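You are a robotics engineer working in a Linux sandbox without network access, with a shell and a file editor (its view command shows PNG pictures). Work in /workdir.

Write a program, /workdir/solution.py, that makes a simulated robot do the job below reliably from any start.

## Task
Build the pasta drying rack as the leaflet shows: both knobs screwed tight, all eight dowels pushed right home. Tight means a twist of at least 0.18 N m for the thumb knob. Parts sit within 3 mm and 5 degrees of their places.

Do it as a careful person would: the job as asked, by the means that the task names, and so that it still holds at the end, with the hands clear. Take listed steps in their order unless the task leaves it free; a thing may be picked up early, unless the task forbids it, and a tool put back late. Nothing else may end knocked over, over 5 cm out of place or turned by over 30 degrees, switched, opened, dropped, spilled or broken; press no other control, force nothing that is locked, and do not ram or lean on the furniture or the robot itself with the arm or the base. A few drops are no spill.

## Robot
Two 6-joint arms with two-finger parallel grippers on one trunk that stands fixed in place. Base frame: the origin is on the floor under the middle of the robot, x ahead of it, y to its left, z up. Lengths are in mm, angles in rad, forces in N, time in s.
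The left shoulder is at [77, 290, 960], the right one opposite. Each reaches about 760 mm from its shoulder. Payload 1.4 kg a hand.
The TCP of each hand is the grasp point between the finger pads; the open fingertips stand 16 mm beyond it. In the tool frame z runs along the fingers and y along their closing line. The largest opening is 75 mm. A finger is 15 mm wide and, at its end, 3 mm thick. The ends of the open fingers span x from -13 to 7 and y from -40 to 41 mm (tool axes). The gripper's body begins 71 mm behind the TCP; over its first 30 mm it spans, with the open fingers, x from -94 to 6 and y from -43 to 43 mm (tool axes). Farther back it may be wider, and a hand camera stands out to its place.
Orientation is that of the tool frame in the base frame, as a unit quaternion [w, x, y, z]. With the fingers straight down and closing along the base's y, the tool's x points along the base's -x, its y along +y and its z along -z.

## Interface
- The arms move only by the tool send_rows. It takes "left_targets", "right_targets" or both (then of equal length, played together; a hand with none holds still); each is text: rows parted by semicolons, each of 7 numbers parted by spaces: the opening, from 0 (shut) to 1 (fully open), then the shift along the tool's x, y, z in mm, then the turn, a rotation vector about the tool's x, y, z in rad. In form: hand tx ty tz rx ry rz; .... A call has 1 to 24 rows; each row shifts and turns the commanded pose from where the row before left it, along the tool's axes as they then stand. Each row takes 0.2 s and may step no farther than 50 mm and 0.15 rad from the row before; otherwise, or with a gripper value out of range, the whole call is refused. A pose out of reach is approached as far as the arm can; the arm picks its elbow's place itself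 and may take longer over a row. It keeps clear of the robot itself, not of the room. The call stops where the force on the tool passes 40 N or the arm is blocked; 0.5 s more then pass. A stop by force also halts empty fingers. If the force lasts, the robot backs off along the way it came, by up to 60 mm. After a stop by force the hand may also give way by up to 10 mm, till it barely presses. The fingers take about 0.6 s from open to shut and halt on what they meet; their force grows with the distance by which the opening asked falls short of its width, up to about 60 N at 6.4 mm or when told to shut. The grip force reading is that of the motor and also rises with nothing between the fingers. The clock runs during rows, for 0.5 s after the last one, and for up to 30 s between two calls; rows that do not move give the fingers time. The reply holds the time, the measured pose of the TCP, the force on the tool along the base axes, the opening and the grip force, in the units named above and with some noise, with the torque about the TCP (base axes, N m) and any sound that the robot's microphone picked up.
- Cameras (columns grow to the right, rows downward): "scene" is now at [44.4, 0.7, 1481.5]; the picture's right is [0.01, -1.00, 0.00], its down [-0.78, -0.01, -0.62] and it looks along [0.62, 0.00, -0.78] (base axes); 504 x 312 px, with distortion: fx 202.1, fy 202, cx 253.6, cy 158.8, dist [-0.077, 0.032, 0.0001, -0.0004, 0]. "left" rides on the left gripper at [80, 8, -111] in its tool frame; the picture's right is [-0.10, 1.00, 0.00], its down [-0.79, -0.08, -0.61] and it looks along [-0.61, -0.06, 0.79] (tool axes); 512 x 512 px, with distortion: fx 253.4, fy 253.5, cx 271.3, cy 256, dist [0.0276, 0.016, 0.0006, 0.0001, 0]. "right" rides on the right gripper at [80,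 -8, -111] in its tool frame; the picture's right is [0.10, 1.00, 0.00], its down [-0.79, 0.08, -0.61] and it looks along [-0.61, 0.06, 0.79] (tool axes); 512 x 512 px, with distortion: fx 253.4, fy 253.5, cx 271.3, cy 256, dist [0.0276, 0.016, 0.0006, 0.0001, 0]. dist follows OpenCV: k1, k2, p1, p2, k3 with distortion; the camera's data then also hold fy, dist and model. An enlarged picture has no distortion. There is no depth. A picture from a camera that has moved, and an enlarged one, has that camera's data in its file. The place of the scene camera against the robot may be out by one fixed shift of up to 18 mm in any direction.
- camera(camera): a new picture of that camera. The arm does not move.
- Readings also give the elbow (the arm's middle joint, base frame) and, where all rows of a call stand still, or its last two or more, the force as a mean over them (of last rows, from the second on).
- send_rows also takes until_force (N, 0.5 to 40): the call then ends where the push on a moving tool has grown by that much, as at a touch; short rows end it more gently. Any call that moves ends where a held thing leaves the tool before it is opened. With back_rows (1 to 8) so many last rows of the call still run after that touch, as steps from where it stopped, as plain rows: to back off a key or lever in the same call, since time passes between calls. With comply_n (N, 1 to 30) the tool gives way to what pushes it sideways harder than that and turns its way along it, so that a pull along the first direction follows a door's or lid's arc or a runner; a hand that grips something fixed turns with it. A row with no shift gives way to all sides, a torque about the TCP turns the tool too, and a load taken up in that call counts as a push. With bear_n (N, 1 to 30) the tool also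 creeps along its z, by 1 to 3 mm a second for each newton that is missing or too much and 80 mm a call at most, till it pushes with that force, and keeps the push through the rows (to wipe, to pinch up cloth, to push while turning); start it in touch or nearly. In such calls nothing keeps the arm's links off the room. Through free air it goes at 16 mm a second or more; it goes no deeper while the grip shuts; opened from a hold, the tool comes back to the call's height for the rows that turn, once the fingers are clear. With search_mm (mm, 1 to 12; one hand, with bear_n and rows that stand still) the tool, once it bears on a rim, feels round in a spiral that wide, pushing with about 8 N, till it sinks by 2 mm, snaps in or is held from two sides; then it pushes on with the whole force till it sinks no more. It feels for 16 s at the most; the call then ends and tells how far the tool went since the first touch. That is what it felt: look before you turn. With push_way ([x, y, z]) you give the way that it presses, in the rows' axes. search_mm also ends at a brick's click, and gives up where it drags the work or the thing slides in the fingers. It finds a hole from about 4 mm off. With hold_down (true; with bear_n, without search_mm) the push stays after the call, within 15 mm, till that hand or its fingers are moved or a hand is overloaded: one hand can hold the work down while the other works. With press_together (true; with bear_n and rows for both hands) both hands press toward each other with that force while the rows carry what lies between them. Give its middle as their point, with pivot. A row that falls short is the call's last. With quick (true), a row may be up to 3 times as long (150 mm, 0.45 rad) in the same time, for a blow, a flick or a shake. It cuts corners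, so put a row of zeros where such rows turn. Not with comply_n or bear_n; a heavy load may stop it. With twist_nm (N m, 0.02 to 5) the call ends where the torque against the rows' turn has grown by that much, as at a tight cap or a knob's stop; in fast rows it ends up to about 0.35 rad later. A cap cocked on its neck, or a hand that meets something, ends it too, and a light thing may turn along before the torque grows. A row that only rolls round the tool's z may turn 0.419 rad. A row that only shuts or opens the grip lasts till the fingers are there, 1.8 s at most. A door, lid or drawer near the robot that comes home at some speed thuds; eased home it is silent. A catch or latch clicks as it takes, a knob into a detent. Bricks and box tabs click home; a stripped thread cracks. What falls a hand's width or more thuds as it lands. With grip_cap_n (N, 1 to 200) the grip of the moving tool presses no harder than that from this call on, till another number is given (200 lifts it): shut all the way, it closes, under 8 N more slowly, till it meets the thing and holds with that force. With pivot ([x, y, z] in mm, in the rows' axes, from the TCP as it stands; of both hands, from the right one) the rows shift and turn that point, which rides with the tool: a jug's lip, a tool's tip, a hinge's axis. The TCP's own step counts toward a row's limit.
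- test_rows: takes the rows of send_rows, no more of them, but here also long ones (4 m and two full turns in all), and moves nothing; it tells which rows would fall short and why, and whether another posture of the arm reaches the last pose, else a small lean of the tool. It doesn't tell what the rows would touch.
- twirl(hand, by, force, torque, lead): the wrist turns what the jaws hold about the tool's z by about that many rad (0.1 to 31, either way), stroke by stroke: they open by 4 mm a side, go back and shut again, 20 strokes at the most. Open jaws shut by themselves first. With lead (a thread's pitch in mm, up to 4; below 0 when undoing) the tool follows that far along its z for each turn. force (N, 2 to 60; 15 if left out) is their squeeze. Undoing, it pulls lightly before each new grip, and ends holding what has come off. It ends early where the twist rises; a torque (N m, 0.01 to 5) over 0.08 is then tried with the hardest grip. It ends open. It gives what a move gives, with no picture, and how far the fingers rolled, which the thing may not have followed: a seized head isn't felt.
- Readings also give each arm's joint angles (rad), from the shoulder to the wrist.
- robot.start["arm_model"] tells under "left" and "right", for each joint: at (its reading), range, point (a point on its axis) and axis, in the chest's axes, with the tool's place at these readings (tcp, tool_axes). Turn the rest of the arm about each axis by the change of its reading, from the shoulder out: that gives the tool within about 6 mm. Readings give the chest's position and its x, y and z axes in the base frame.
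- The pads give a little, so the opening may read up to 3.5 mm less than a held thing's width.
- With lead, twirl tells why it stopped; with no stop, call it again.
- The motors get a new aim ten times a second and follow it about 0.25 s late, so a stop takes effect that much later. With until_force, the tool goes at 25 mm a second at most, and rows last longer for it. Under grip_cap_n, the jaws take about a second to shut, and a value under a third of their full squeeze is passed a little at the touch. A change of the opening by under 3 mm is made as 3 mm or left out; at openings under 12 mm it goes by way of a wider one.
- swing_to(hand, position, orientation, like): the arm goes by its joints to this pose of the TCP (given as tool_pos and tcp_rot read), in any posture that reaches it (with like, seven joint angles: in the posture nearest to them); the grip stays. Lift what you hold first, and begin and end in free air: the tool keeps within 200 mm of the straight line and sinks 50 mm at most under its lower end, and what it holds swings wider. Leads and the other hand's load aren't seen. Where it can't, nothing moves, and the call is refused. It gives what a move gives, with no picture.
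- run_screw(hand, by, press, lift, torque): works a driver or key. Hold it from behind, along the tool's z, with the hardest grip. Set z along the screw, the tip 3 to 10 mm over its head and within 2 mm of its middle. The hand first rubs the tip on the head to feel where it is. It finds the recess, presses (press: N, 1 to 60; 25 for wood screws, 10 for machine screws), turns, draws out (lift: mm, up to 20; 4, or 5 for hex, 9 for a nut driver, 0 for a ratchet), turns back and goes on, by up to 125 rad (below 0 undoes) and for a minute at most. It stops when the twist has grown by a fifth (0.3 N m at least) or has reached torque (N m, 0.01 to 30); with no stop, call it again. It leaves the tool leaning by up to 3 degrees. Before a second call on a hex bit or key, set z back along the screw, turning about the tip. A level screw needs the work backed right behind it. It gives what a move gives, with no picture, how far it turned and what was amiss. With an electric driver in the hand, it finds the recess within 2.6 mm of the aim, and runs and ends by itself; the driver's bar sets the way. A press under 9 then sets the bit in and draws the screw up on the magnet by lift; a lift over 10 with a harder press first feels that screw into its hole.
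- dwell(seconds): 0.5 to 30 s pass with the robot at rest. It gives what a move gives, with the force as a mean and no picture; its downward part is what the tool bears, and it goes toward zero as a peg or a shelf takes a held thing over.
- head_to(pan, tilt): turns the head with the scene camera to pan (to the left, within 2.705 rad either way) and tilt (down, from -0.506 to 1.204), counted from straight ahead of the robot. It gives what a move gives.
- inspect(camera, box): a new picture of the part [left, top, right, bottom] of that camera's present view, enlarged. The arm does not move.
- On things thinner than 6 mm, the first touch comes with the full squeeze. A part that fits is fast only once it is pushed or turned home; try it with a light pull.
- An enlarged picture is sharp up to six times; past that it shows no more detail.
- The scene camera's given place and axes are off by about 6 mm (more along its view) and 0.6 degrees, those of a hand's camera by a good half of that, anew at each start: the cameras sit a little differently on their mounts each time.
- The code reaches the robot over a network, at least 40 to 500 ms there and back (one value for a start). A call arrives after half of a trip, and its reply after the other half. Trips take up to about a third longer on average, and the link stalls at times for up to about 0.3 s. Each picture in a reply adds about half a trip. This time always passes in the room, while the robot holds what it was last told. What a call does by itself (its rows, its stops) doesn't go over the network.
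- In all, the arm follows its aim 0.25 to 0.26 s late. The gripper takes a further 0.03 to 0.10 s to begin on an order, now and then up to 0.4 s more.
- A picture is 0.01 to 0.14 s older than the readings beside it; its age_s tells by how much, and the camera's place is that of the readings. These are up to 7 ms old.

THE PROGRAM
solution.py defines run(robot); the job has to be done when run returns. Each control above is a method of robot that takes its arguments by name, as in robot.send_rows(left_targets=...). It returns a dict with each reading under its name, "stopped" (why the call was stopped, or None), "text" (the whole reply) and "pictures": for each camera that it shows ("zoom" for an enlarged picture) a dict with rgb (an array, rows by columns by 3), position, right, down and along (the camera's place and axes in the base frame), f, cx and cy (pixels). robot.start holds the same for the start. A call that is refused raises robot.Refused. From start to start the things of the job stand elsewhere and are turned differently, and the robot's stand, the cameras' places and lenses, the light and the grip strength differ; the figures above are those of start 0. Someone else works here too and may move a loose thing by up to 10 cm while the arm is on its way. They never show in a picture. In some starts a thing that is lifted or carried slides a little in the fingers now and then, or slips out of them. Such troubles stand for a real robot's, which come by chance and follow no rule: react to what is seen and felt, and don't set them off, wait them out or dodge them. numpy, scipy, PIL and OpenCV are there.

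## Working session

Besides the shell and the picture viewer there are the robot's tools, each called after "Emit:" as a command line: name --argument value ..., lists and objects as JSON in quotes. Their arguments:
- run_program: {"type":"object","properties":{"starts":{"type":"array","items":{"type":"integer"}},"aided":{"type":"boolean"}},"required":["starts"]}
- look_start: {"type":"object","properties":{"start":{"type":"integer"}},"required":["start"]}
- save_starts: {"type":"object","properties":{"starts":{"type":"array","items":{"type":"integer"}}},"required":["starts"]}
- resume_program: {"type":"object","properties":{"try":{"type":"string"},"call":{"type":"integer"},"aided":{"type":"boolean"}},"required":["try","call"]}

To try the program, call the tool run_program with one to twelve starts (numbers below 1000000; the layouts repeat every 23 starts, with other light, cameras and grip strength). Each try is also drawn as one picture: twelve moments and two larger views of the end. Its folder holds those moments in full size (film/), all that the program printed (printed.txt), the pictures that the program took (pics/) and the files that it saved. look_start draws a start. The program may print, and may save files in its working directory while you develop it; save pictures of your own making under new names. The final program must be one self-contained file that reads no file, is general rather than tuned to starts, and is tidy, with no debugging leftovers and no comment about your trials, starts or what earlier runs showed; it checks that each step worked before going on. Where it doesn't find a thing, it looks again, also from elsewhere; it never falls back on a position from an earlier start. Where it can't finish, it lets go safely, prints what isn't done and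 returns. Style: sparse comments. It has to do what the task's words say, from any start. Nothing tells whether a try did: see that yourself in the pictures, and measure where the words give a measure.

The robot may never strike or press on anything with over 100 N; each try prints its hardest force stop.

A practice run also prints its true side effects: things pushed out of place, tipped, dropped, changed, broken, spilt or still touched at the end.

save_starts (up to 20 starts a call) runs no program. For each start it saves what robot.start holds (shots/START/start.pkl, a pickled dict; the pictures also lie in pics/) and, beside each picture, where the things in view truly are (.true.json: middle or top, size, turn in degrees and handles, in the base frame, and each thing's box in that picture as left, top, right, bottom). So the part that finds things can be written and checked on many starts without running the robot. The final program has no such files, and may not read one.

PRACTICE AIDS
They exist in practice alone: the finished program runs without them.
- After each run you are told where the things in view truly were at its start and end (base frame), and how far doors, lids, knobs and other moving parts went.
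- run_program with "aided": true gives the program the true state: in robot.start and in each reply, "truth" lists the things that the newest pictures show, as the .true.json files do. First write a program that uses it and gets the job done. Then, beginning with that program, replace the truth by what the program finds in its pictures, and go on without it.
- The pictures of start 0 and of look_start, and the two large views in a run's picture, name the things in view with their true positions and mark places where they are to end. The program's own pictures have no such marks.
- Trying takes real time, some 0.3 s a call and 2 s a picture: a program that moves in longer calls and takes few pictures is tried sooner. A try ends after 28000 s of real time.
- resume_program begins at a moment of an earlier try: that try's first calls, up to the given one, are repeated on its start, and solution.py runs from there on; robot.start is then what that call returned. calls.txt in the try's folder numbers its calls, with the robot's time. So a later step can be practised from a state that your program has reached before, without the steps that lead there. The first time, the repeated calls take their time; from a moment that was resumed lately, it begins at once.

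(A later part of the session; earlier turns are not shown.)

```bash
cd /workdir/src; cat d_model.py e_fit.py
```

```text
from c_picture import *

JOINTS = [0, 1, 3, 4, 5, 6]
FULL_OPEN = 75.0


class Filter:
    """One Kalman filter for the errors of arms, cameras and parts together."""

    def __init__(self):
        self.P, self.owners, self.version = np.zeros((0, 0)), [], 0

    def add(self, owner, sigmas):
        n, m = len(self.P), len(sigmas)
        self.P = np.pad(self.P, (0, m))
        self.P[n:, n:] = np.diag(np.square(sigmas))
        self.owners.append(owner)
        return slice(n, n + m)

    def correct(self, delta):
        for owner in self.owners:
            owner.correct(delta[owner.index])
        self.version += 1

    def snapshot(self):
        return self.P.copy(), [(owner.value.copy(), owner.parent) for owner in self.owners]

    def restore(self, snapshot):
        self.P = snapshot[0].copy()
        for owner, (value, parent) in zip(self.owners, snapshot[1]):
            owner.value, owner.parent = value.copy(), parent
        self.version += 1

    def root(self):
        scale = np.sqrt(np.diag(self.P) + 1e-14)
        w, V = np.linalg.eigh(self.P / np.outer(scale, scale))
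        return scale[:, None] * V * np.sqrt(np.maximum(w, 0))

    def measure(self, H, residual, sigma):
        H = np.atleast_2d(H)
        gain = self.P @ H.T @ np.linalg.inv(H @ self.P @ H.T + np.eye(len(H)) * sigma ** 2)
        self.correct(gain @ np.atleast_1d(residual))
        self.P -= gain @ H @ self.P
        self.P = (self.P + self.P.T) / 2


def spread(shifts, degrees):
    return np.r_[np.broadcast_to(shifts, 3), np.broadcast_to(degrees, 3) * DEG]


class Body:
    """A rigid thing whose pose is held relative to what carries it."""

    def __init__(self, filt, parent, local, sigmas, shape=None, name=""):
        self.filter, self.parent, self.value, self.shape, self.name = filt, parent, local.copy(), shape, name
        self.index = filt.add(self, sigmas)
        self.cast, self.known, self.fitted = np.zeros(2), True, False

    def correct(self, d):
        self.value = self.value @ pose(rot(d[3:]), d[:3])

    def pose(self):
        return self.value if self.parent is None else self.parent.pose() @ self.value

    def point(self, *p):
        return apply(self.pose(), p or (0, 0, 0))

    def jacobian(self):
        J = np.zeros((6, len(self.filter.P))) if self.parent is None else self.parent.jacobian()
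        J[:, self.index] += adjoint(self.pose())
        return J

    def carried_by(self, other):
        return other in (self, self.parent) or (isinstance(self.parent, Body) and self.parent.carried_by(other))

    def relabel(self, symmetry):
        """Turns its own axes by one of its symmetries."""
        A, P = adjoint(inv(symmetry)), self.filter.P
        P[self.index, :] = A @ P[self.index, :]
        P[:, self.index] = P[:, self.index] @ A.T
        self.value = self.value @ symmetry

    def attach(self, parent):
        X, P = self.pose(), self.filter.P
        rows = adjoint(inv(X)) @ (self.jacobian() - parent.jacobian())
        P[self.index, :] = rows @ P
        P[:, self.index] = P @ rows.T
        self.parent, self.value = parent, inv(parent.pose()) @ X

    def place(self, parent, local, sigmas):
        """Forgets what was known of its pose."""
        P = self.filter.P
        P[self.index, :] = P[:, self.index] = 0
        P[self.index, self.index] = np.diag(np.square(sigmas))
        self.parent, self.value, self.known = parent, local.copy(), True

    def loosen(self, sigmas, frame=None):
        """Admits that it may have moved; sigmas count in its own axes or in those of a pose in the base frame."""
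        A = np.eye(6) if frame is None else adjoint(inv(self.pose()) @ frame)
        self.filter.P[self.index, self.index] += A @ np.diag(np.square(sigmas)) @ A.T

    def pin(self, point, way, level, sigma):
        """Tells the filter where one of its points lies along a direction of what carries it."""
        local_way = self.value[:3, :3].T @ way
        H = np.zeros(len(self.filter.P))
        H[self.index] = np.r_[local_way, np.cross(point, local_way)]
        self.filter.measure(H, level - apply(self.value, point) @ way, sigma)

    def rows_against(self, other, point):
        """How one of its points moves relative to another body with the filter's errors, in the base axes."""
        J = self.jacobian() - other.jacobian()
        return J[:3] - skew(self.point(*point)) @ J[3:]


FINGER = [
    [(6, 0, 16), (-7, 0, 16), (6, 2.5, 16), (-7, 2.5, 16), (6, 0, -7), (-29, 0, -7), (6, 7.5, -7), (-24, 7.5, -7)],
    [(6, 0, -7), (-29, 0, -7), (6, 7.5, -7), (-24, 7.5, -7), (7, 0, -52), (-62, 0, -52), (7, 23.5, -52), (-55, 23.5, -52)],
    corners((-94, 0, -68), (8, 23.5, -48)),
]
FINGER_BALLS = np.array([
    (3.5, 1.4, 13.5, 2.4), (-4.5, 1.4, 13.5, 2.4), (3, 2, 7, 3), (-3, 2, 7, 3), (-11, 2, 7, 3), (2, 3, -1, 3.8), (-8, 3, -1, 3.8),
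    (-18, 3, -1, 3.8), (1, 4.5, -10, 5), (-12, 4.5, -10, 5), (-25, 4.5, -10, 5), (-1, 7, -22, 7.5), (-16, 7, -22, 7.5),
    (-31, 7, -22, 7.5), (-3, 10, -38, 10.5), (-24, 10, -38, 10.5), (-45, 10, -38, 10.5), (-5, 12, -56, 13),
    (-30, 12, -56, 13), (-56, 12, -56, 13), (-82, 12, -58, 13)])
PALM = ((-94, -46, -101), (9, 46, -58))
HAND_BALLS = np.array(
    [(x, y, z, 17) for x in (-80, -56, -30, -6) for y in (-31, -10, 10, 31) for z in (-73, -88)]
    + [(-44, 0, z, 37) for z in (-115, -140, -166)] + [(x, 0, -119, 12) for x in (0, 15, 30, 45, 60)] + [(86, 0, -119, 26)], float)
MASSES = (1.4, 1.0, 0.45, 0.4, 0.75)
STIFFNESS = np.array([80, 80, 80, 10, 10, 10.0])
FRICTION = 0.6 * DEG


class Arm:
    """Kinematics of one arm, with its joint offsets, sag, base play and a little unexplained wander."""
    WANDER = np.array([0.07, 0.05, 0.05, 0.09, 0.14, 0.2]) * DEG

    def __init__(self, filt, start, side):
        self.filter, self.side, self.sign = filt, side, 1 if side == "right" else -1
        self.parent = self.held = None
        model = start["arm_model"][side]
        chest = pose(orthonormal(np.array(start["chest axes"]).T), start["chest position"])
        self.at, self.range = np.array(model["at"])[JOINTS], np.array(model["range"])[JOINTS]
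        self.points = apply(chest, np.array(model["point"])[JOINTS])
        self.axes = unit(np.array(model["axis"])[JOINTS] @ chest[:3, :3].T)
        self.tool = chest @ pose(orthonormal(np.array(model["tool_axes"]).T), model["tcp"])
        self.value = np.r_[np.zeros(11), 0.04 * DEG, 0.3 * DEG, 0.12 * DEG, np.zeros(6)]
        self.index = filt.add(self, np.r_[5, 5, 5, np.array([0.8, 0.8, 1, 1.5, 1.5, 2, 2, 2, 0.04, 0.3, 0.05]) * DEG, self.WANDER])
        self.measure_links()
        self.q, self.slack, self.width, self.read_pose, self.cached = self.at.copy(), 0.0, FULL_OPEN, self.tool, None
        self.read(start)
        self.aim, self.opening = self.read_pose, min(self.width / FULL_OPEN, 1.0)
        self.mount = inv(self.tool) @ camera_pose(start["pictures"][side])
        self.camera = Body(filt, self, self.mount, spread((2.1, 2.1, 3.7), 0.25), name=side)
        self.fingers = Body(filt, self, np.eye(4), spread(0.25, 0), Fingers(), "fingers")
        self.finger_solids = [(s, planes_of(np.array(piece, float) * [1, s, 1])) for piece in FINGER for s in (-1, 1)]

    def stand(self):
        """How far the whole arm is truly shifted and tilted from where its readings put it."""
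        return shift(self.value[:3]) @ turn_about(self.points[0], np.r_[self.value[3:5], 0])

    def frames(self, Q):
        """Displacement of each link from its place at the start, for rows of joint angles."""
        Q = np.atleast_2d(Q) - self.at
        G, out = self.stand(), np.empty((len(Q), 6, 4, 4))
        for j in range(6):
            K, t = skew(self.axes[j]), Q[:, j, None, None]
            step = np.zeros((len(Q), 4, 4))
            step[:, :3, :3] = np.eye(3) + np.sin(t) * K + (1 - np.cos(t)) * (K @ K)
            step[:, :3, 3], step[:, 3, 3] = self.points[j] - step[:, :3, :3] @ self.points[j], 1
            out[:, j] = G = G @ step
        return out

    def fk(self, q):
        return self.frames(q)[0, 5] @ self.tool

    def as_read(self, q):
        """The pose that the robot reckons for these joint angles."""
        return inv(self.stand()) @ self.fk(q)

    def motors_for(self, read_pose):
        return self.ik(self.stand() @ read_pose)[0]

    def joints(self, q):
        G = self.frames(q)[0]
        return np.einsum("jab,jb->ja", G[:, :3, :3], self.points) + G[:, :3, 3], np.einsum("jab,jb->ja", G[:, :3, :3], self.axes)

    def measure_links(self):
        zero = np.array([0, 0, np.pi / 2, 0, np.pi / 2, 0])
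        P, A = self.joints(zero)
        X, G = self.fk(zero), self.frames(zero)[0]
        self.base = flat(P[0] * [1, 1, 0], np.arctan2(-A[1][0], A[1][1]))
        wrist = P[5] + A[5] * ((P[4] - P[5]) @ A[5])
        self.wrist_in_tool, self.zero_axes = apply(inv(X), wrist), self.base[:3, :3].T @ X[:3, :3]
        self.shoulder, elbow, bend, tip = apply(inv(self.base), [P[1], P[2], P[3], wrist])[:, ::2]
        self.links = [np.linalg.norm(elbow - self.shoulder), np.linalg.norm(bend - elbow), np.linalg.norm(tip - bend)]
        self.crank = np.arctan2(*(bend - elbow)[::-1])
        runs = [(1, P[1], P[2], 48, 6), (2, P[2] + EZ * 45, P[3], 44, 6), (3, P[3], P[4], 38, 2)]
        self.link_balls = [(j, apply(inv(G[j]), np.linspace(a, b, n)), r) for j, a, b, r, n in runs]
        self.link_solids = [(1, inv(G[1]), box_planes(P[1] - 48, P[2] + 48)), (2, inv(G[2]), box_planes(P[2] - 45, P[3] + 42)),
                            (3, inv(G[3]), box_planes(P[3] - 36, P[4] + 36))]

    def ik(self, X):
        """Joint angles for tool poses (elbow up), and the least margin to a limit in rad; below 0 if out of reach."""
        X = inv(self.stand() @ self.base) @ np.asarray(X)
        R = X[..., :3, :3]
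        W = R @ self.wrist_in_tool + X[..., :3, 3]
        yaw = np.arctan2(W[..., 1], W[..., 0])
        M = R @ self.zero_axes.T
        c, s = np.cos(yaw)[..., None], np.sin(yaw)[..., None]
        ahead, across = c * M[..., 0, :] + s * M[..., 1, :], c * M[..., 1, :] - s * M[..., 0, :]
        dip = np.arctan2(-M[..., 2, 0], ahead[..., 0])
        x = np.hypot(W[..., 0], W[..., 1]) - self.links[2] * np.cos(dip) - self.shoulder[0]
        z = W[..., 2] + self.links[2] * np.sin(dip) - self.shoulder[1]
        a, b = self.links[:2]
        cosine = (x * x + z * z - a * a - b * b) / (2 * a * b)
        bend = np.arccos(np.clip(cosine, -1, 1))
        upper = np.arctan2(x, z) - np.arctan2(b * np.sin(bend), a + b * np.cos(bend))
        elbow = bend + self.crank
        Q = np.stack([self.sign * yaw, upper, elbow, dip + np.pi / 2 - upper - elbow,
                      np.pi / 2 - self.sign * np.arcsin(np.clip(across[..., 0], -1, 1)),
                      self.sign * np.arctan2(-across[..., 2], across[..., 1])], -1)
        room = np.minimum(Q - self.range[:, 0], self.range[:, 1] - Q)
        room[..., 4] -= 0.1
        return Q, np.minimum(room.min(-1), np.where(cosine < 1, (bend - 0.3) / 2, 0.85 - cosine))

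    def torques(self, q, force, point):
        P, A = self.joints(q)
        return (A * np.cross(point - P, force)).sum(1) / 1000

    def error_terms(self, q, load=0.0):
        """The joints' errors are this matrix times the arm's parameters."""
        P, A = self.joints(q)
        centres = np.vstack([(P[1:5] + P[2:6]) / 2, apply(self.fk(q), (-30, 0, -100))])
        torque = np.array([sum(-0.00981 * MASSES[k] * A[j] @ np.cross(centres[k] - P[j], EZ) for k in range(max(j - 1, 0), 5))
                           for j in range(6)]) + load
        big = np.arange(6) < 3
        return np.c_[np.eye(6), (torque - [0, 8, 6, 0, 0, 0]) * big, torque * ~big, np.eye(6)[0] * self.slack, np.eye(6)]

    def errors(self, q, load=0.0):
        return self.error_terms(q, load) @ self.value[5:]

    def load(self):
        """The torques that the surroundings put on the joints, judged from how far these trail their aim."""
        lag = self.lag()
        return -STIFFNESS * (lag - np.clip(lag, -FRICTION, FRICTION))

    def lag(self):
        return self.motors_for(self.aim) - self.motors_for(self.read_pose)

    def read(self, reply):
        self.width = reply[self.side + "_grip_width"]
        self.moved_to(np.array(reply[self.side + "_joint angles"])[JOINTS],
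                      pose(from_quaternion(reply[self.side + "_tcp_rot"]), reply[self.side + "_tool_pos"]))

    def read_camera(self, picture):
        X = camera_pose(picture) @ inv(self.mount)
        self.moved_to(self.q + self.motors_for(X) - self.motors_for(self.read_pose), X)

    def moved_to(self, q, read_pose):
        self.slack = np.clip(self.slack - (q[0] - self.q[0]) / (0.2 * DEG) * (abs(q[0] - self.q[0]) > 0.0015), -1, 1)
        moved = np.abs(q - self.q).max()
        if moved > 0.0025:
            self.wander(np.exp(-0.008 - moved / 0.25))
        self.q, self.read_pose, self.cached = q, read_pose, None

    def wander(self, keep, scale=1.0):
        P, part = self.filter.P, slice(self.index.stop - 6, self.index.stop)
        P[part, :] *= keep
        P[:, part] *= keep
        P[part, part] += np.diag((self.WANDER * scale) ** 2 * (1 - keep ** 2))
        self.value[-6:] *= keep
        self.cached = None

    def correct(self, d):
        self.value = self.value + d

    def state(self):
        if self.cached is None:
            self.cached = {"terms": self.error_terms(self.q, self.load()), "rest": inv(self.as_read(self.q)) @ self.read_pose, "version": None}
        if self.cached["version"] != self.filter.version:
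            q = self.q + self.cached["terms"] @ self.value[5:]
            self.cached.update(version=self.filter.version, q=q, pose=self.fk(q) @ self.cached["rest"], joints=self.joints(q))
        return self.cached

    def pose(self):
        return self.state()["pose"]

    def true_q(self):
        return self.state()["q"]

    def jacobian(self):
        P, A = self.state()["joints"]
        J = np.zeros((6, len(self.filter.P)))
        J[:, self.index] = np.c_[adjoint(shift(P[0]))[:, :5], np.vstack([np.cross(P, A).T, A.T]) @ self.state()["terms"]]
        return J

    def solids(self):
        """Convex pieces as (pose, planes, doubt in mm)."""
        X, G = self.pose(), self.frames(self.true_q())[0]
        found = [(X @ shift(0, s * self.width / 2, 0), planes, 1.5) for s, planes in self.finger_solids]
        found += [(X, box_planes(*PALM), 2), (X @ shift(-44, 0, 0), prism(2, -200, -100, 36), 2)]
        camera = [(X @ shift(0, -4 * self.sign, 0), box_planes((-15, -8, -128), (75, 8, -108)), 0),
                  (self.camera.pose(), box_planes((-14, -14, -27), (14, 14, 1)), 0)]
        return found, camera + [(G[j] @ rest, planes, 3) for j, rest, planes in self.link_solids]

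    def balls(self, Q, width, load=None):
        """Centres (postures, balls, 3) and radii of balls that cover the arm, the hand and its load."""
        G = self.frames(Q)
        fingers = FINGER_BALLS + [0, width / 2, 0, 0]
        hand = np.vstack([HAND_BALLS, fingers, fingers * [1, -1, 1, 1]] + ([] if load is None else [load]))
        groups = self.link_balls + [(5, apply(self.tool, hand[:, :3]), hand[:, 3])]
        centres = [points @ G[:, j, :3, :3].transpose(0, 2, 1) + G[:, j, None, :3, 3] for j, points, _ in groups]
        return np.concatenate(centres, 1), np.concatenate([np.broadcast_to(r, len(points)) for _, points, r in groups])
from d_model import *

SAMPLE_PX = 7.0


class World:
    """What is known of the robot and the parts, and how pictures improve it."""

    def __init__(self, start):
        self.filter = Filter()
        self.arms = {side: Arm(self.filter, start, side) for side in ("left", "right")}
        self.head = None
        self.bodies = []
        self.rng = np.random.default_rng(0)

    def add(self, name, shape, parent, local, sigmas):
        self.bodies.append(Body(self.filter, parent, local, sigmas, shape, name))
        return self.bodies[-1]

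    def read(self, reply):
        for arm in self.arms.values():
            arm.read(reply)

    def occluders(self, camera, without=None):
        found = [(b.pose(), planes, -0.25) for b in self.bodies if b.known and b is not without for planes in b.shape.solids]
        for arm in self.arms.values():
            hand, rest = arm.solids()
            own = arm.camera is camera
            if arm is not without:
                found += [(X, planes, doubt if own else doubt + 2) for X, planes, doubt in hand + ([] if own else rest)]
        return found

    def hidden(self, eye, P, occluders):
        out = np.zeros(len(P), bool)
        for X, planes, grow in occluders:
            back = inv(X)
            out |= behind(apply(back, P), apply(back, eye), planes, grow)
        return out

    def samples(self, view, bodies):
        """Visible outline samples of the bodies, with their rows in the filter."""
        camera = view.camera
        eye, C, camera_rows = camera.point(), camera.pose(), camera.jacobian()
        parts = []
        for k, body in enumerate(bodies):
            X = body.pose()
            local_eye = apply(inv(X), eye)
            near = max(min(box_distance(local_eye, np.eye(4), lo, hi) for lo, hi in body.shape.boxes), 90)
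            edges = Edges(local_eye, SAMPLE_PX * near / view.f[0])
            body.shape.outline(edges)
            if edges.rows:
                rows = np.vstack(edges.rows)
                rows = np.c_[apply(X, rows[:, :3]), rows[:, 3:6] @ X[:3, :3].T, rows[:, 6:9] @ X[:3, :3].T, rows[:, 9:],
                             np.full(len(rows), k), np.full(len(rows), edges.step)]
                parts.append(rows[view.shows(rows[:, :3])])
        rows = np.vstack(parts + [np.zeros((0, 12))])
        if not bodies[0].shape.exposed:
            rows = rows[~self.hidden(eye, rows[:, :3], self.occluders(camera))]
        P = rows[:, :3]
        uv, depth = view.project(P)
        along = (view.project(P + rows[:, 3:6] * 0.1)[0] - uv) * 10
        normal = unit(along[:, ::-1] * [-1, 1])
        normal *= np.where(((view.project(P + rows[:, 6:9] * 0.1)[0] - uv) * normal).sum(1) > 0, -1, 1)[:, None]
        slope = np.stack([((view.project(P + e * 0.1)[0] - uv) * normal).sum(1) * 10 for e in np.eye(3)], 1)
        twist_rows, owner = np.c_[slope, np.cross(P, slope)], rows[:, 10].astype(int)
        H = np.zeros((len(P), len(self.filter.P)))
        for k in np.unique(owner):
            H[owner == k] = twist_rows[owner == k] @ (bodies[k].jacobian() - camera_rows)
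        sigma = np.hypot(0.3, rows[:, 9] * view.f[0] / depth)
        share = np.minimum(np.linalg.norm(along, axis=1) * rows[:, 11] / SAMPLE_PX, 1)
        return {"uv": uv, "normal": normal, "H": H, "sigma": sigma, "share": share, "owner": owner, "P": P}

    def responses(self, view, bodies, s, reach):
        rise, score = np.zeros((2, len(s["uv"]), 2 * reach + 1), np.float32)
        for k in np.unique(s["owner"]):
            mine = s["owner"] == k
            rise[mine], score[mine] = view.profiles(s["uv"][mine], s["normal"][mine], reach, bodies[k].shape.colour)
        return rise, score

    def search(self, views, bodies, root):
        """A wide search over the likeliest errors; returns the best one in units of the filter's root."""
        sets = [self.samples(view, bodies) for view in views]
        B = np.vstack([s["H"] for s in sets]) @ root
        if len(B) < 8:
            return np.zeros(len(root))
        share = np.concatenate([s["share"] for s in sets])
        _, size, axes = np.linalg.svd(B * np.sqrt(share / share.sum())[:, None], full_matrices=False)
        axes = axes[:int(np.clip((size > 0.35).sum(), 1, 12))]
        B = B @ axes.T
        typical = np.percentile(np.linalg.norm(B, axis=1), 85)
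        if typical < 1.0:
            return np.zeros(len(root))
        reach = int(np.clip(3.2 * typical + 3, 6, 110))
        score = np.vstack([self.responses(view, bodies, s, reach)[1] for view, s in zip(views, sets)])
        score *= (score >= cv2.dilate(score, np.ones((1, 3)))) * share[:, None]
        keep = self.rng.permutation(len(B))[:450]
        B, score, rows = B[keep], score[keep], np.arange(len(keep))
        worth = np.clip(share.sum() / 1.5, 12, 90) / share[keep].sum()
        best, width = np.zeros((1, len(axes))), 1.3
        for _ in range(9):
            blur = max(typical * width * 0.17, 1.0)
            offsets = np.arange(-int(2.5 * blur), int(2.5 * blur) + 1)
            field = np.zeros_like(score)
            for k in offsets[::max(1, int(blur / 4))]:
                wide = cv2.dilate(score, np.ones((1, max(1, int(blur / 4)) | 1))) if blur >= 8 else score
                np.maximum(field, np.roll(wide, k, 1) * np.float32(np.exp(-0.5 * (k / blur) ** 2)), out=field)
            field[:, [0, -1]] = 0
            step = self.rng.standard_normal((1200, len(axes))) * width * self.rng.uniform(0.3, 1.2, (1200, 1))
            step *= self.rng.random(step.shape) < 0.7
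            tried = np.vstack([best, best[self.rng.integers(len(best), size=1200)] + step])
            at = np.clip(tried @ B.T + reach + 0.5, 0, 2 * reach).astype(int)
            merit = field[rows, at].sum(1) * worth - 0.3 * (tried ** 2).sum(1)
            best, width = tried[np.argsort(-merit)[:12]], max(width * 0.62, 0.7 / typical)
        return best[0] @ axes

    def matches(self, view, bodies, reach):
        """Samples with the offset of the nearest good edge and its strength."""
        s = self.samples(view, bodies)
        rise, score = self.responses(view, bodies, s, reach + 1)
        offsets = np.arange(-reach, reach + 1)
        peak = (rise[:, 1:-1] >= rise[:, :-2]) & (rise[:, 1:-1] > rise[:, 2:])
        merit = peak * score[:, 1:-1] * np.exp(-0.5 * (offsets / np.hypot(0.45 * reach, s["sigma"])[:, None]) ** 2)
        at, rows = merit.argmax(1), np.arange(len(merit))
        a, b, c = rise[rows, at], rise[rows, at + 1], rise[rows, at + 2]
        s["offset"] = offsets[at] + np.clip(0.5 * (a - c) / np.minimum(a - 2 * b + c, -1e-6), -0.5, 0.5)
        s["strength"] = score[rows, at + 1] * (merit[rows, at] > 0)
        return s

    def solve(self, views, bodies):
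        root = self.filter.root()
        total = self.search(views, bodies, root)
        self.filter.correct(root @ total)
        for reach, slack in ((5, 1.5), (4, 0.8), (3, 0.3), (3, 0.0)):
            sets = [self.matches(view, bodies, reach) for view in views]
            s = {key: np.concatenate([one[key] for one in sets]) for key in sets[0]}
            B, step = s["H"] @ root, np.zeros(len(root))
            for _ in range(3):
                miss = (s["offset"] - B @ step) / (s["sigma"] + slack)
                weight = 0.12 * s["share"] * np.clip(s["strength"] / 0.5, 0, 1) ** 2 / s["sigma"] ** 2 / (1 + (miss / 1.8) ** 2) ** 2
                A = np.eye(len(root)) + (B.T * weight) @ B
                step = np.linalg.solve(A, B.T @ (weight * s["offset"]) - total)
            self.filter.correct(root @ step)
            total += step
        good = np.clip((s["strength"] - 0.1) / 0.2, 0, 1) * (np.abs(s["offset"] - B @ step) < 0.8 + 1.3 * s["sigma"])
        seen = np.bincount(s["owner"], s["share"], len(bodies))
        agree = np.bincount(s["owner"], s["share"] * good, len(bodies)) / np.maximum(seen, 1e-6)
        return root @ np.linalg.solve(A, root.T), dict(zip(bodies, zip(agree, seen))), np.linalg.norm(total)

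    def fit(self, views, bodies=None, least=0.45):
        """Fits the model to pictures of one moment. Returns (share of outline found, samples in view) for each body."""
        bodies = [b for b in bodies or self.bodies if b.known and b.shape.colour]
        before, report = self.filter.snapshot(), {}
        while bodies:
            P, verdict, self.surprise = self.solve(views, bodies)
            report.update(verdict)
            doubtful = [b for b in bodies if verdict[b][0] < least and verdict[b][1] > 3]
            if not doubtful:
                self.filter.P = P
                break
            self.filter.restore(before)
            worst = min(verdict[b][0] for b in doubtful)
            bodies = [b for b in bodies if verdict[b][1] > 0 and not (b in doubtful and verdict[b][0] < worst + 0.15)]
        return report

    def fit_best(self, views, bodies, changes, edge=3.0):
        """Fits after each of the changes and keeps the best outcome; a later one has to be clearly better."""
        before, best = self.filter.snapshot(), None
        for change in changes:
            self.filter.restore(before)
            change()
            report = self.fit(views, bodies)
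            merit = sum((agree - 0.5) * seen for agree, seen in report.values())
            if best is None or merit > best[0] + edge + 0.02 * abs(best[0]):
                best = merit, report, self.filter.snapshot()
        self.filter.restore(best[2])
        return best[1]
```

```bash
cd /workdir/src; cat f_find.py g_motion.py
```

```text
from e_fit import *

CELL, UNSEEN = 2.0, 0.25


def patch(xs, ys, z):
    return [(x, y, z) for x in xs for y in ys]


def slab_pattern(length, width, z, clear=5.0):
    """Points on a flat top, and points round it that should be of another colour."""
    xs, ys = np.linspace(3 - length / 2, length / 2 - 3, 9), np.linspace(3 - width / 2, width / 2 - 3, 3)
    sides = patch(xs, (-width / 2 - clear, width / 2 + clear), z)
    return patch(xs, ys, z), sides + patch((-length / 2 - clear, length / 2 + clear), ys, z) * 2


def disc(radius, z, count=12):
    return [(radius * np.cos(t), radius * np.sin(t), z) for t in np.arange(count) * 2 * np.pi / count]


POST_PATTERN = [(x, 0, z) for x in (-9, 0) for z in (26, 38, 50, 62)], [(0, y, z) for y in (-23, 23) for z in (26, 38, 50)]
HOLDER_PATTERN = patch((-15,), (-12, 0, 12), 10) + patch((-8, 0), (-14, 14), 15)
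REST_PATTERN = patch((-52, 52), (-17, -13, 13, 17), 11)
KNOB_PATTERN = disc(13, 10), disc(24, 9)
KNOB_TOP = disc(7, 16, 6)
HALF_TURN = np.arange(-90, 90, 3.0) * DEG


class Survey:
    """Pictures of the work area laid out as maps seen from above, to be searched for what is not yet known."""

    def __init__(self, world, views, board):
        self.views, self.frame = views, board.pose()
        self.grid = np.stack(np.meshgrid(np.arange(-290, 250, CELL), np.arange(-510, 510, CELL), indexing="ij"), -1)
        self.shape, self.maps = self.grid.shape[:2], {}
        self.free = [self.unexplained(world, view, board) for view in views]

    @staticmethod
    def unexplained(world, view, board):
        free = np.ones(view.rgb.shape[:2], np.uint8)
        for body in world.bodies:
            for lo, hi in body.shape.boxes if body.known and body is not board else ():
                uv, depth = view.project(apply(body.pose(), corners(lo, hi)))
                if depth.min() > 20:
                    cv2.fillConvexPoly(free, cv2.convexHull(np.clip(uv, -3000, 3000).round().astype(np.int32)), 0)
        for arm in world.arms.values():
            centres, radii = arm.balls(arm.true_q(), arm.width)
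            for uv, depth, radius in zip(*view.project(centres[0]), radii):
                if depth > 2 * radius and np.abs(uv).max() < 3000:
                    cv2.circle(free, tuple(uv.round().astype(int).tolist()), int(radius * view.f[0] / depth), 0, -1)
        return free

    def layer(self, colour, z):
        if (colour, z) not in self.maps:
            P = apply(self.frame, np.dstack([self.grid, np.full(self.shape, z)]))
            total, count = np.zeros((2,) + self.shape, np.float32)
            for view, free in zip(self.views, self.free):
                uv, depth = view.project(P)
                uv = np.clip(uv, -10, 5000).astype(np.float32)
                shown = cv2.remap(free, uv[..., 0], uv[..., 1], cv2.INTER_NEAREST) * (depth > 20) * (view.f[0] / np.maximum(depth, 20)) ** 2
                total += shown * likeness(view.sample(uv), colour, view.camera.cast)
                count += shown
            self.maps[colour, z] = np.where(count > 0, total / np.maximum(count, 1e-6), UNSEEN).astype(np.float32)
        return self.maps[colour, z]

    def mean(self, colour, points, yaw=0.0):
        total = np.zeros(self.shape, np.float32)
        for x, y, z in np.array(points) @ rot(EZ * yaw).T:
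            move = np.float32([[1, 0, -round(y / CELL)], [0, 1, -round(x / CELL)]])
            total += cv2.warpAffine(self.layer(colour, round(z)), move, self.shape[::-1], flags=cv2.INTER_NEAREST, borderValue=UNSEEN)
        return total / len(points)

    def at(self, colour, points, X):
        cell = np.round((X[:2, 3] - self.grid[0, 0]) / CELL).astype(int)
        return self.mean(colour, points, heading(X))[tuple(cell)]

    def search(self, colour, inside, outside, yaws=(0.0,), count=1, apart=25.0, bonus=0.0):
        """The best places as (score, pose on the board)."""
        best, turn = np.full(self.shape, -9, np.float32), np.zeros(self.shape)
        for yaw in yaws:
            score = self.mean(colour, inside, yaw) - self.mean(colour, outside, yaw) + bonus
            turn[score > best] = yaw
            best = np.maximum(best, score)
        span, found = np.abs(np.array(inside)).max(0)[:2] + apart, []
        for _ in range(count):
            at = np.unravel_index(best.argmax(), self.shape)
            X = flat(np.r_[self.grid[at], 0], turn[at])
            found.append((float(best[at]), X))
            best[(np.abs((self.grid - self.grid[at]) @ X[:2, :2]) < span).all(-1)] = -9
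        return found


def find_board(view):
    """The board's pose from its blue outline; its known size gives the height."""
    blue = (likeness(cv2.blur(view.rgb, (3, 3)), "blue", view.camera.cast) > 0.5).astype(np.uint8)
    blue = cv2.morphologyEx(blue, cv2.MORPH_OPEN, np.ones((2, 2)))
    count, labels, stats, _ = cv2.connectedComponentsWithStats(blue)
    if count < 2 or stats[1:, 4].max() < 800:
        return None
    eye = view.camera.point()
    level = eye[2] - 700
    clouds = {k: view.on_level(np.argwhere(labels == k)[:, ::-1], level)[:, :2]
              for k in range(1, count) if stats[k, 4] > 0.1 * stats[1:, 4].max()}
    main = clouds[1 + stats[1:, 4].argmax()].mean(0)
    cloud = np.vstack([c for c in clouds.values() if (np.abs(c.mean(0) - main) < BOARD[:2] * [0.5, 0.8]).all()])
    centre, size, angle = cv2.minAreaRect(cloud.astype(np.float32))
    if abs(max(size) / max(min(size), 1) / (BOARD[1] / BOARD[0]) - 1) > 0.12:
        return None
    place = eye + (np.r_[centre, level] - eye) * BOARD[1] / max(size)
    return flat(place, wrap(angle * DEG + (np.pi / 2 if size[0] > size[1] else 0), np.pi))
from f_find import *

JOINT_COST = np.array([450, 450, 330, 200, 170, 110.0])
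TRUNK = np.array([((-200, -420, 795), (172, 420, 872)), ((-200, -70, 0), (70, 70, 1500))], float)


class Trouble(Exception):
    """A step did not work out."""


class NoWay(Trouble):
    """An arm cannot get past what is round it."""


class Room:
    """What one arm has to keep clear of."""

    def __init__(self, world, board, arm, ignore=(), width=None, keep_off=(), alone=False):
        self.arm, self.width = arm, arm.width if width is None else width
        known = [b for b in world.bodies if b.known and b not in ignore]
        load = lambda a: np.vstack([np.zeros((0, 4))] + [
            np.c_[apply(inv(a.pose()) @ b.pose(), b.shape.balls()[:, :3]), b.shape.balls()[:, 3]] for b in known if b.carried_by(a)])
        self.load = load(arm)
        loose = [b for b in known if not any(b.carried_by(a) for a in world.arms.values())]
        self.boxes = [(b.pose(), lo, hi) for b in loose for lo, hi in b.shape.boxes] + [(np.eye(4), *box) for box in TRUNK]
        if board is not None:
            B, edge = board.pose(), BOARD[1] / 2 + 10
            self.boxes += [(B, np.array(lo, float), np.array(hi, float)) for lo, hi in (
                ((-280, -900, -60), (900, 900, -BOARD[2])), ((240, -900, -60), (900, 900, 330)),
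                ((-200, edge, -60), (900, 900, 45)), ((-200, -900, -60), (900, -edge, 45)))]
        other = next(a for a in world.arms.values() if a is not arm)
        postures = [other.true_q()] + [other.ik(X)[0] for X in keep_off]
        centres, radii = other.balls(postures, other.width, load(other))
        self.other = centres.reshape(-1, 3), np.tile(radii, len(postures))
        self.alone = alone

    def clearance(self, Q):
        centres, radii = self.arm.balls(Q, self.width, self.load)
        low, high = centres.min((0, 1)) - 110, centres.max((0, 1)) + 110
        least = np.full(len(centres), 60.0)
        for X, lo, hi in self.boxes:
            box = apply(X, corners(lo, hi))
            if (box.max(0) > low).all() and (box.min(0) < high).all():
                least = np.minimum(least, (box_distance(centres, X, lo, hi) - radii).min(1))
        near = ((self.other[0] > low - 50) & (self.other[0] < high + 50)).all(1)
        if near.any() and not self.alone:
            there, size = self.other[0][near], self.other[1][near]
            for k in range(0, len(centres), 64):
                apart = cdist(centres[k:k + 64].reshape(-1, 3), there) - size
                least[k:k + 64] = np.minimum(least[k:k + 64], (apart.min(1).reshape(-1, len(radii)) - radii).min(1))
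        return least

    def route(self, start, goal, rng, wanted=22.0):
        """Way points in joint space: a lazy shortest path through postures drawn between the two."""
        arm, ends = self.arm, np.array([start, goal])
        at_ends = self.clearance(ends)
        length = lambda d: np.linalg.norm(d * JOINT_COST, axis=-1)

        def free(Q):
            need = np.min([np.minimum(c - 1.5 + 0.12 * length(Q - q), wanted) for c, q in zip(at_ends, ends)], 0)
            return self.clearance(Q) >= need

        def passable(a, b):
            Q = np.linspace(a, b, int(length(b - a) / 14) + 2)
            return free(Q[::4]).all() and free(Q).all()

        if passable(start, goal):
            return ends
        for count, scatter in ((50, 0.2), (120, 0.35), (200, 0.5)):
            lifted = [arm.ik(shift(0, 0, up) @ arm.fk(q) @ shift(0, 0, -back))
                      for q in ends for up in (0, 30, 70, 130, 200) for back in (0, 50, 120) if up or back]
            t = rng.random((count, 1))
            Q = start + (goal - start) * t + rng.standard_normal((count, 6)) * scatter - [0, 0.7 * scatter, 0, 0, 0, 0]
            Q = np.vstack([q for q, margin in lifted if margin > 0.03] + [Q])
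            Q = Q[(np.abs(arm.ik(arm.frames(Q)[:, 5] @ arm.tool)[0] - Q).max(1) < 0.01)
                  & (arm.ik(arm.frames(Q)[:, 5] @ arm.tool)[1] > 0.05)]
            Q = np.vstack([ends, Q[free(Q)]])
            cost, checked = length(Q[:, None] - Q[None]) + 40, set()
            for _ in range(250):
                far, before = dijkstra(cost, indices=0, return_predecessors=True)
                if not np.isfinite(far[1]):
                    break
                path = [1]
                while path[0]:
                    path.insert(0, before[path[0]])
                for i, j in zip(path, path[1:]):
                    if (i, j) not in checked and not passable(Q[i], Q[j]):
                        cost[i, j] = cost[j, i] = np.inf
                        break
                    checked.add((i, j))
                else:
                    return Q[path]
        if wanted > 10:
            return self.route(start, goal, rng, 8.0)
        raise NoWay(f"no clear way for the {arm.side} arm")


class Driver:
    """Moves the arms in terms of where the hands truly are, and takes pictures."""

    def __init__(self, robot):
        self.robot, self.world, self.reply = robot, World(robot.start), robot.start
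        self.left, self.right = self.world.arms["left"], self.world.arms["right"]
        self.board, self.frames = None, {side: robot.start["pictures"][side] for side in ("left", "right", "scene")}

    def call(self, name, **arguments):
        reply = getattr(self.robot, name)(**arguments)
        if "left_tool_pos" in reply:
            self.reply = reply
            self.world.read(reply)
        return reply

    def other(self, arm):
        return self.left if arm is self.right else self.right

    def room(self, arm, **options):
        return Room(self.world, self.board, arm, **options)

    def force(self, arm):
        return np.array(self.reply.get(arm.side + "_mean force") or self.reply[arm.side + "_ft_force"])

    def play(self, arm, aims):
        """Sends aims, one to a row. Returns why the robot stopped, if it did."""
        aims = [X for A, B in zip([arm.aim] + aims, aims) for X in self.steps(A, B, 48.0, 0.145)]
        for first in range(0, len(aims), 24):
            rows = []
            for X in aims[first:first + 24]:
                step = inv(arm.aim) @ X
                d, w = step[:3, 3].round(1), rotvec(step[:3, :3]).round(3)
                rows.append(" ".join(f"{v:.3f}" for v in (arm.opening, *d, *w)))
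                arm.aim = arm.aim @ pose(rot(w), d)
            stopped = self.call("send_rows", **{arm.side + "_targets": ";".join(rows)})["stopped"]
            if stopped:
                arm.aim = arm.read_pose
            self.mind_grips()
            if stopped:
                return stopped
        return None

    def mind_grips(self):
        for arm in (self.left, self.right):
            body = arm.held
            if body is not None and arm.width < body.shape.width * 0.5:
                body.attach(self.board)
                arm.held, body.known = None, False
                raise Trouble(f"the {body.name} slipped out of the fingers")

    def resync(self, arm):
        """Gives the robot the aim as a whole, since it takes a new one of its own after a stop."""
        x, y, z, w = Rotation.from_matrix(arm.aim[:3, :3]).as_quat()
        try:
            self.call("swing_to", hand=arm.side, position=arm.aim[:3, 3].tolist(), orientation=[w, x, y, z])
        except self.robot.Refused:
            pass

    def effort(self, arm, q, pushes=()):
        """Joint torques that bear what the hand holds and give these (force, point) pushes."""
        move = arm.fk(q) @ inv(arm.pose())
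        weights = [(EZ * b.shape.weight, apply(move, b.point(*b.shape.middle))) for b in self.world.bodies if b.parent is arm]
        return sum((arm.torques(q, force, point) for force, point in weights + list(pushes)), np.zeros(6))

    def offset(self, arm, q, pushes=()):
        effort = self.effort(arm, q, pushes)
        return effort / STIFFNESS - arm.errors(q, -effort)

    def aim_for(self, arm, X, pushes=()):
        """The pose to ask for so that the hand truly gets to X and pushes there."""
        q, _ = arm.ik(X)
        return arm.as_read(q + self.offset(arm, q, pushes)) @ inv(arm.fk(q)) @ X

    def steps(self, A, B, pace, turn=0.13):
        d, w = gap(A, B)
        n = int(max(1, np.ceil(np.linalg.norm(d) / pace), np.ceil(np.linalg.norm(w) / turn)))
        return [between(A, B, (k + 1) / n) for k in range(n)]

    def line(self, arm, X, pace=25.0):
        return self.play(arm, self.steps(arm.aim, self.aim_for(arm, X), pace))

    def nudge(self, arm, d, w=(0, 0, 0), pace=10.0):
        """Moves the aim by a shift and a turn in base axes."""
        X = arm.pose()
        step = inv(X) @ pose(rot(w) @ X[:3, :3], X[:3, 3] + d)
        return self.play(arm, self.steps(arm.aim, arm.aim @ step, pace))

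    def settle(self, arm, X, within=0.7, point=(0, 0, 0), tries=4):
        """Works off what friction leaves between the hand and X; point is the place in the hand that matters."""
        for _ in range(tries):
            d, w = gap(arm.pose(), X)
            if np.linalg.norm(apply(X, point) - apply(arm.pose(), point)) < within and np.linalg.norm(w) < 0.8 * DEG * within:
                return
            if np.linalg.norm(d) > 12:
                raise Trouble(f"the {arm.side} hand is held up")
            self.nudge(arm, d * 0.7, w * 0.7)

    def travel(self, arm, X, opening=None, ignore=(), pace=42.0):
        goal, margin = arm.ik(X)
        if margin < -0.02:
            raise Trouble(f"out of the {arm.side} arm's reach")
        arm.opening = arm.opening if opening is None else opening / FULL_OPEN
        room = self.room(arm, ignore=ignore, width=max(arm.width, opening or 0))
        way = room.route(arm.true_q(), goal, self.world.rng)
        Q = np.vstack([np.linspace(a, b, 60) for a, b in zip(way, way[1:])])
        poses = inv(arm.stand()) @ arm.frames(Q + np.linspace(self.offset(arm, Q[0]), self.offset(arm, Q[-1]), len(Q)))[:, 5] @ arm.tool
        poses[0] = arm.aim
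        moves = [gap(A, B) for A, B in zip(poses, poses[1:])]
        done = np.r_[0, np.cumsum([max(np.linalg.norm(d) / pace, np.linalg.norm(w) / 0.135) for d, w in moves])]
        n = int(np.ceil(done[-1] + 1.2))
        speeds = np.ones(n)
        speeds[[0, -1]] = 0.4
        marks = np.interp(np.cumsum(speeds) / speeds.sum() * done[-1], done, np.arange(len(done)))
        aims = [between(poses[min(int(m), len(poses) - 2)], poses[min(int(m), len(poses) - 2) + 1], m - min(int(m), len(poses) - 2))
                for m in marks]
        stopped = self.play(arm, aims)
        if stopped or np.linalg.norm(gap(arm.pose(), X)[0]) > 20:
            raise Trouble(f"the {arm.side} arm did not arrive: {stopped}")

    def grip(self, arm, width, then=()):
        arm.opening = width / FULL_OPEN
        return self.play(arm, [arm.aim, *then])

    def view(self, camera, points=None, border=25.0):
        """A picture, enlarged round the points if there are any; None if they lie outside it."""
        if points is None:
            self.frames[camera.name] = picture = self.call("camera", camera=camera.name)["pictures"][camera.name]
        else:
            whole = View(self.frames[camera.name], camera)
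            uv, depth = whole.project(np.atleast_2d(points))
            if depth.min() < 20 or not whole.shows(np.atleast_2d(points)).any():
                return None
            uv = np.clip(uv, 0, whole.size)
            need = uv.max(0) - uv.min(0) + 2 * border * whole.f[0] / depth.min()
            half = whole.size / 2 * np.clip((need / whole.size).max(), 1 / 6, 1)
            middle = np.clip((uv.max(0) + uv.min(0)) / 2, half, whole.size - half)
            box = [int(round(v)) for v in np.r_[middle - half, middle + half]]
            picture = self.call("inspect", camera=camera.name, box=box)["pictures"]["zoom"]
        if camera.parent is not None:
            camera.parent.read_camera(picture)
        return View(picture, camera)
```

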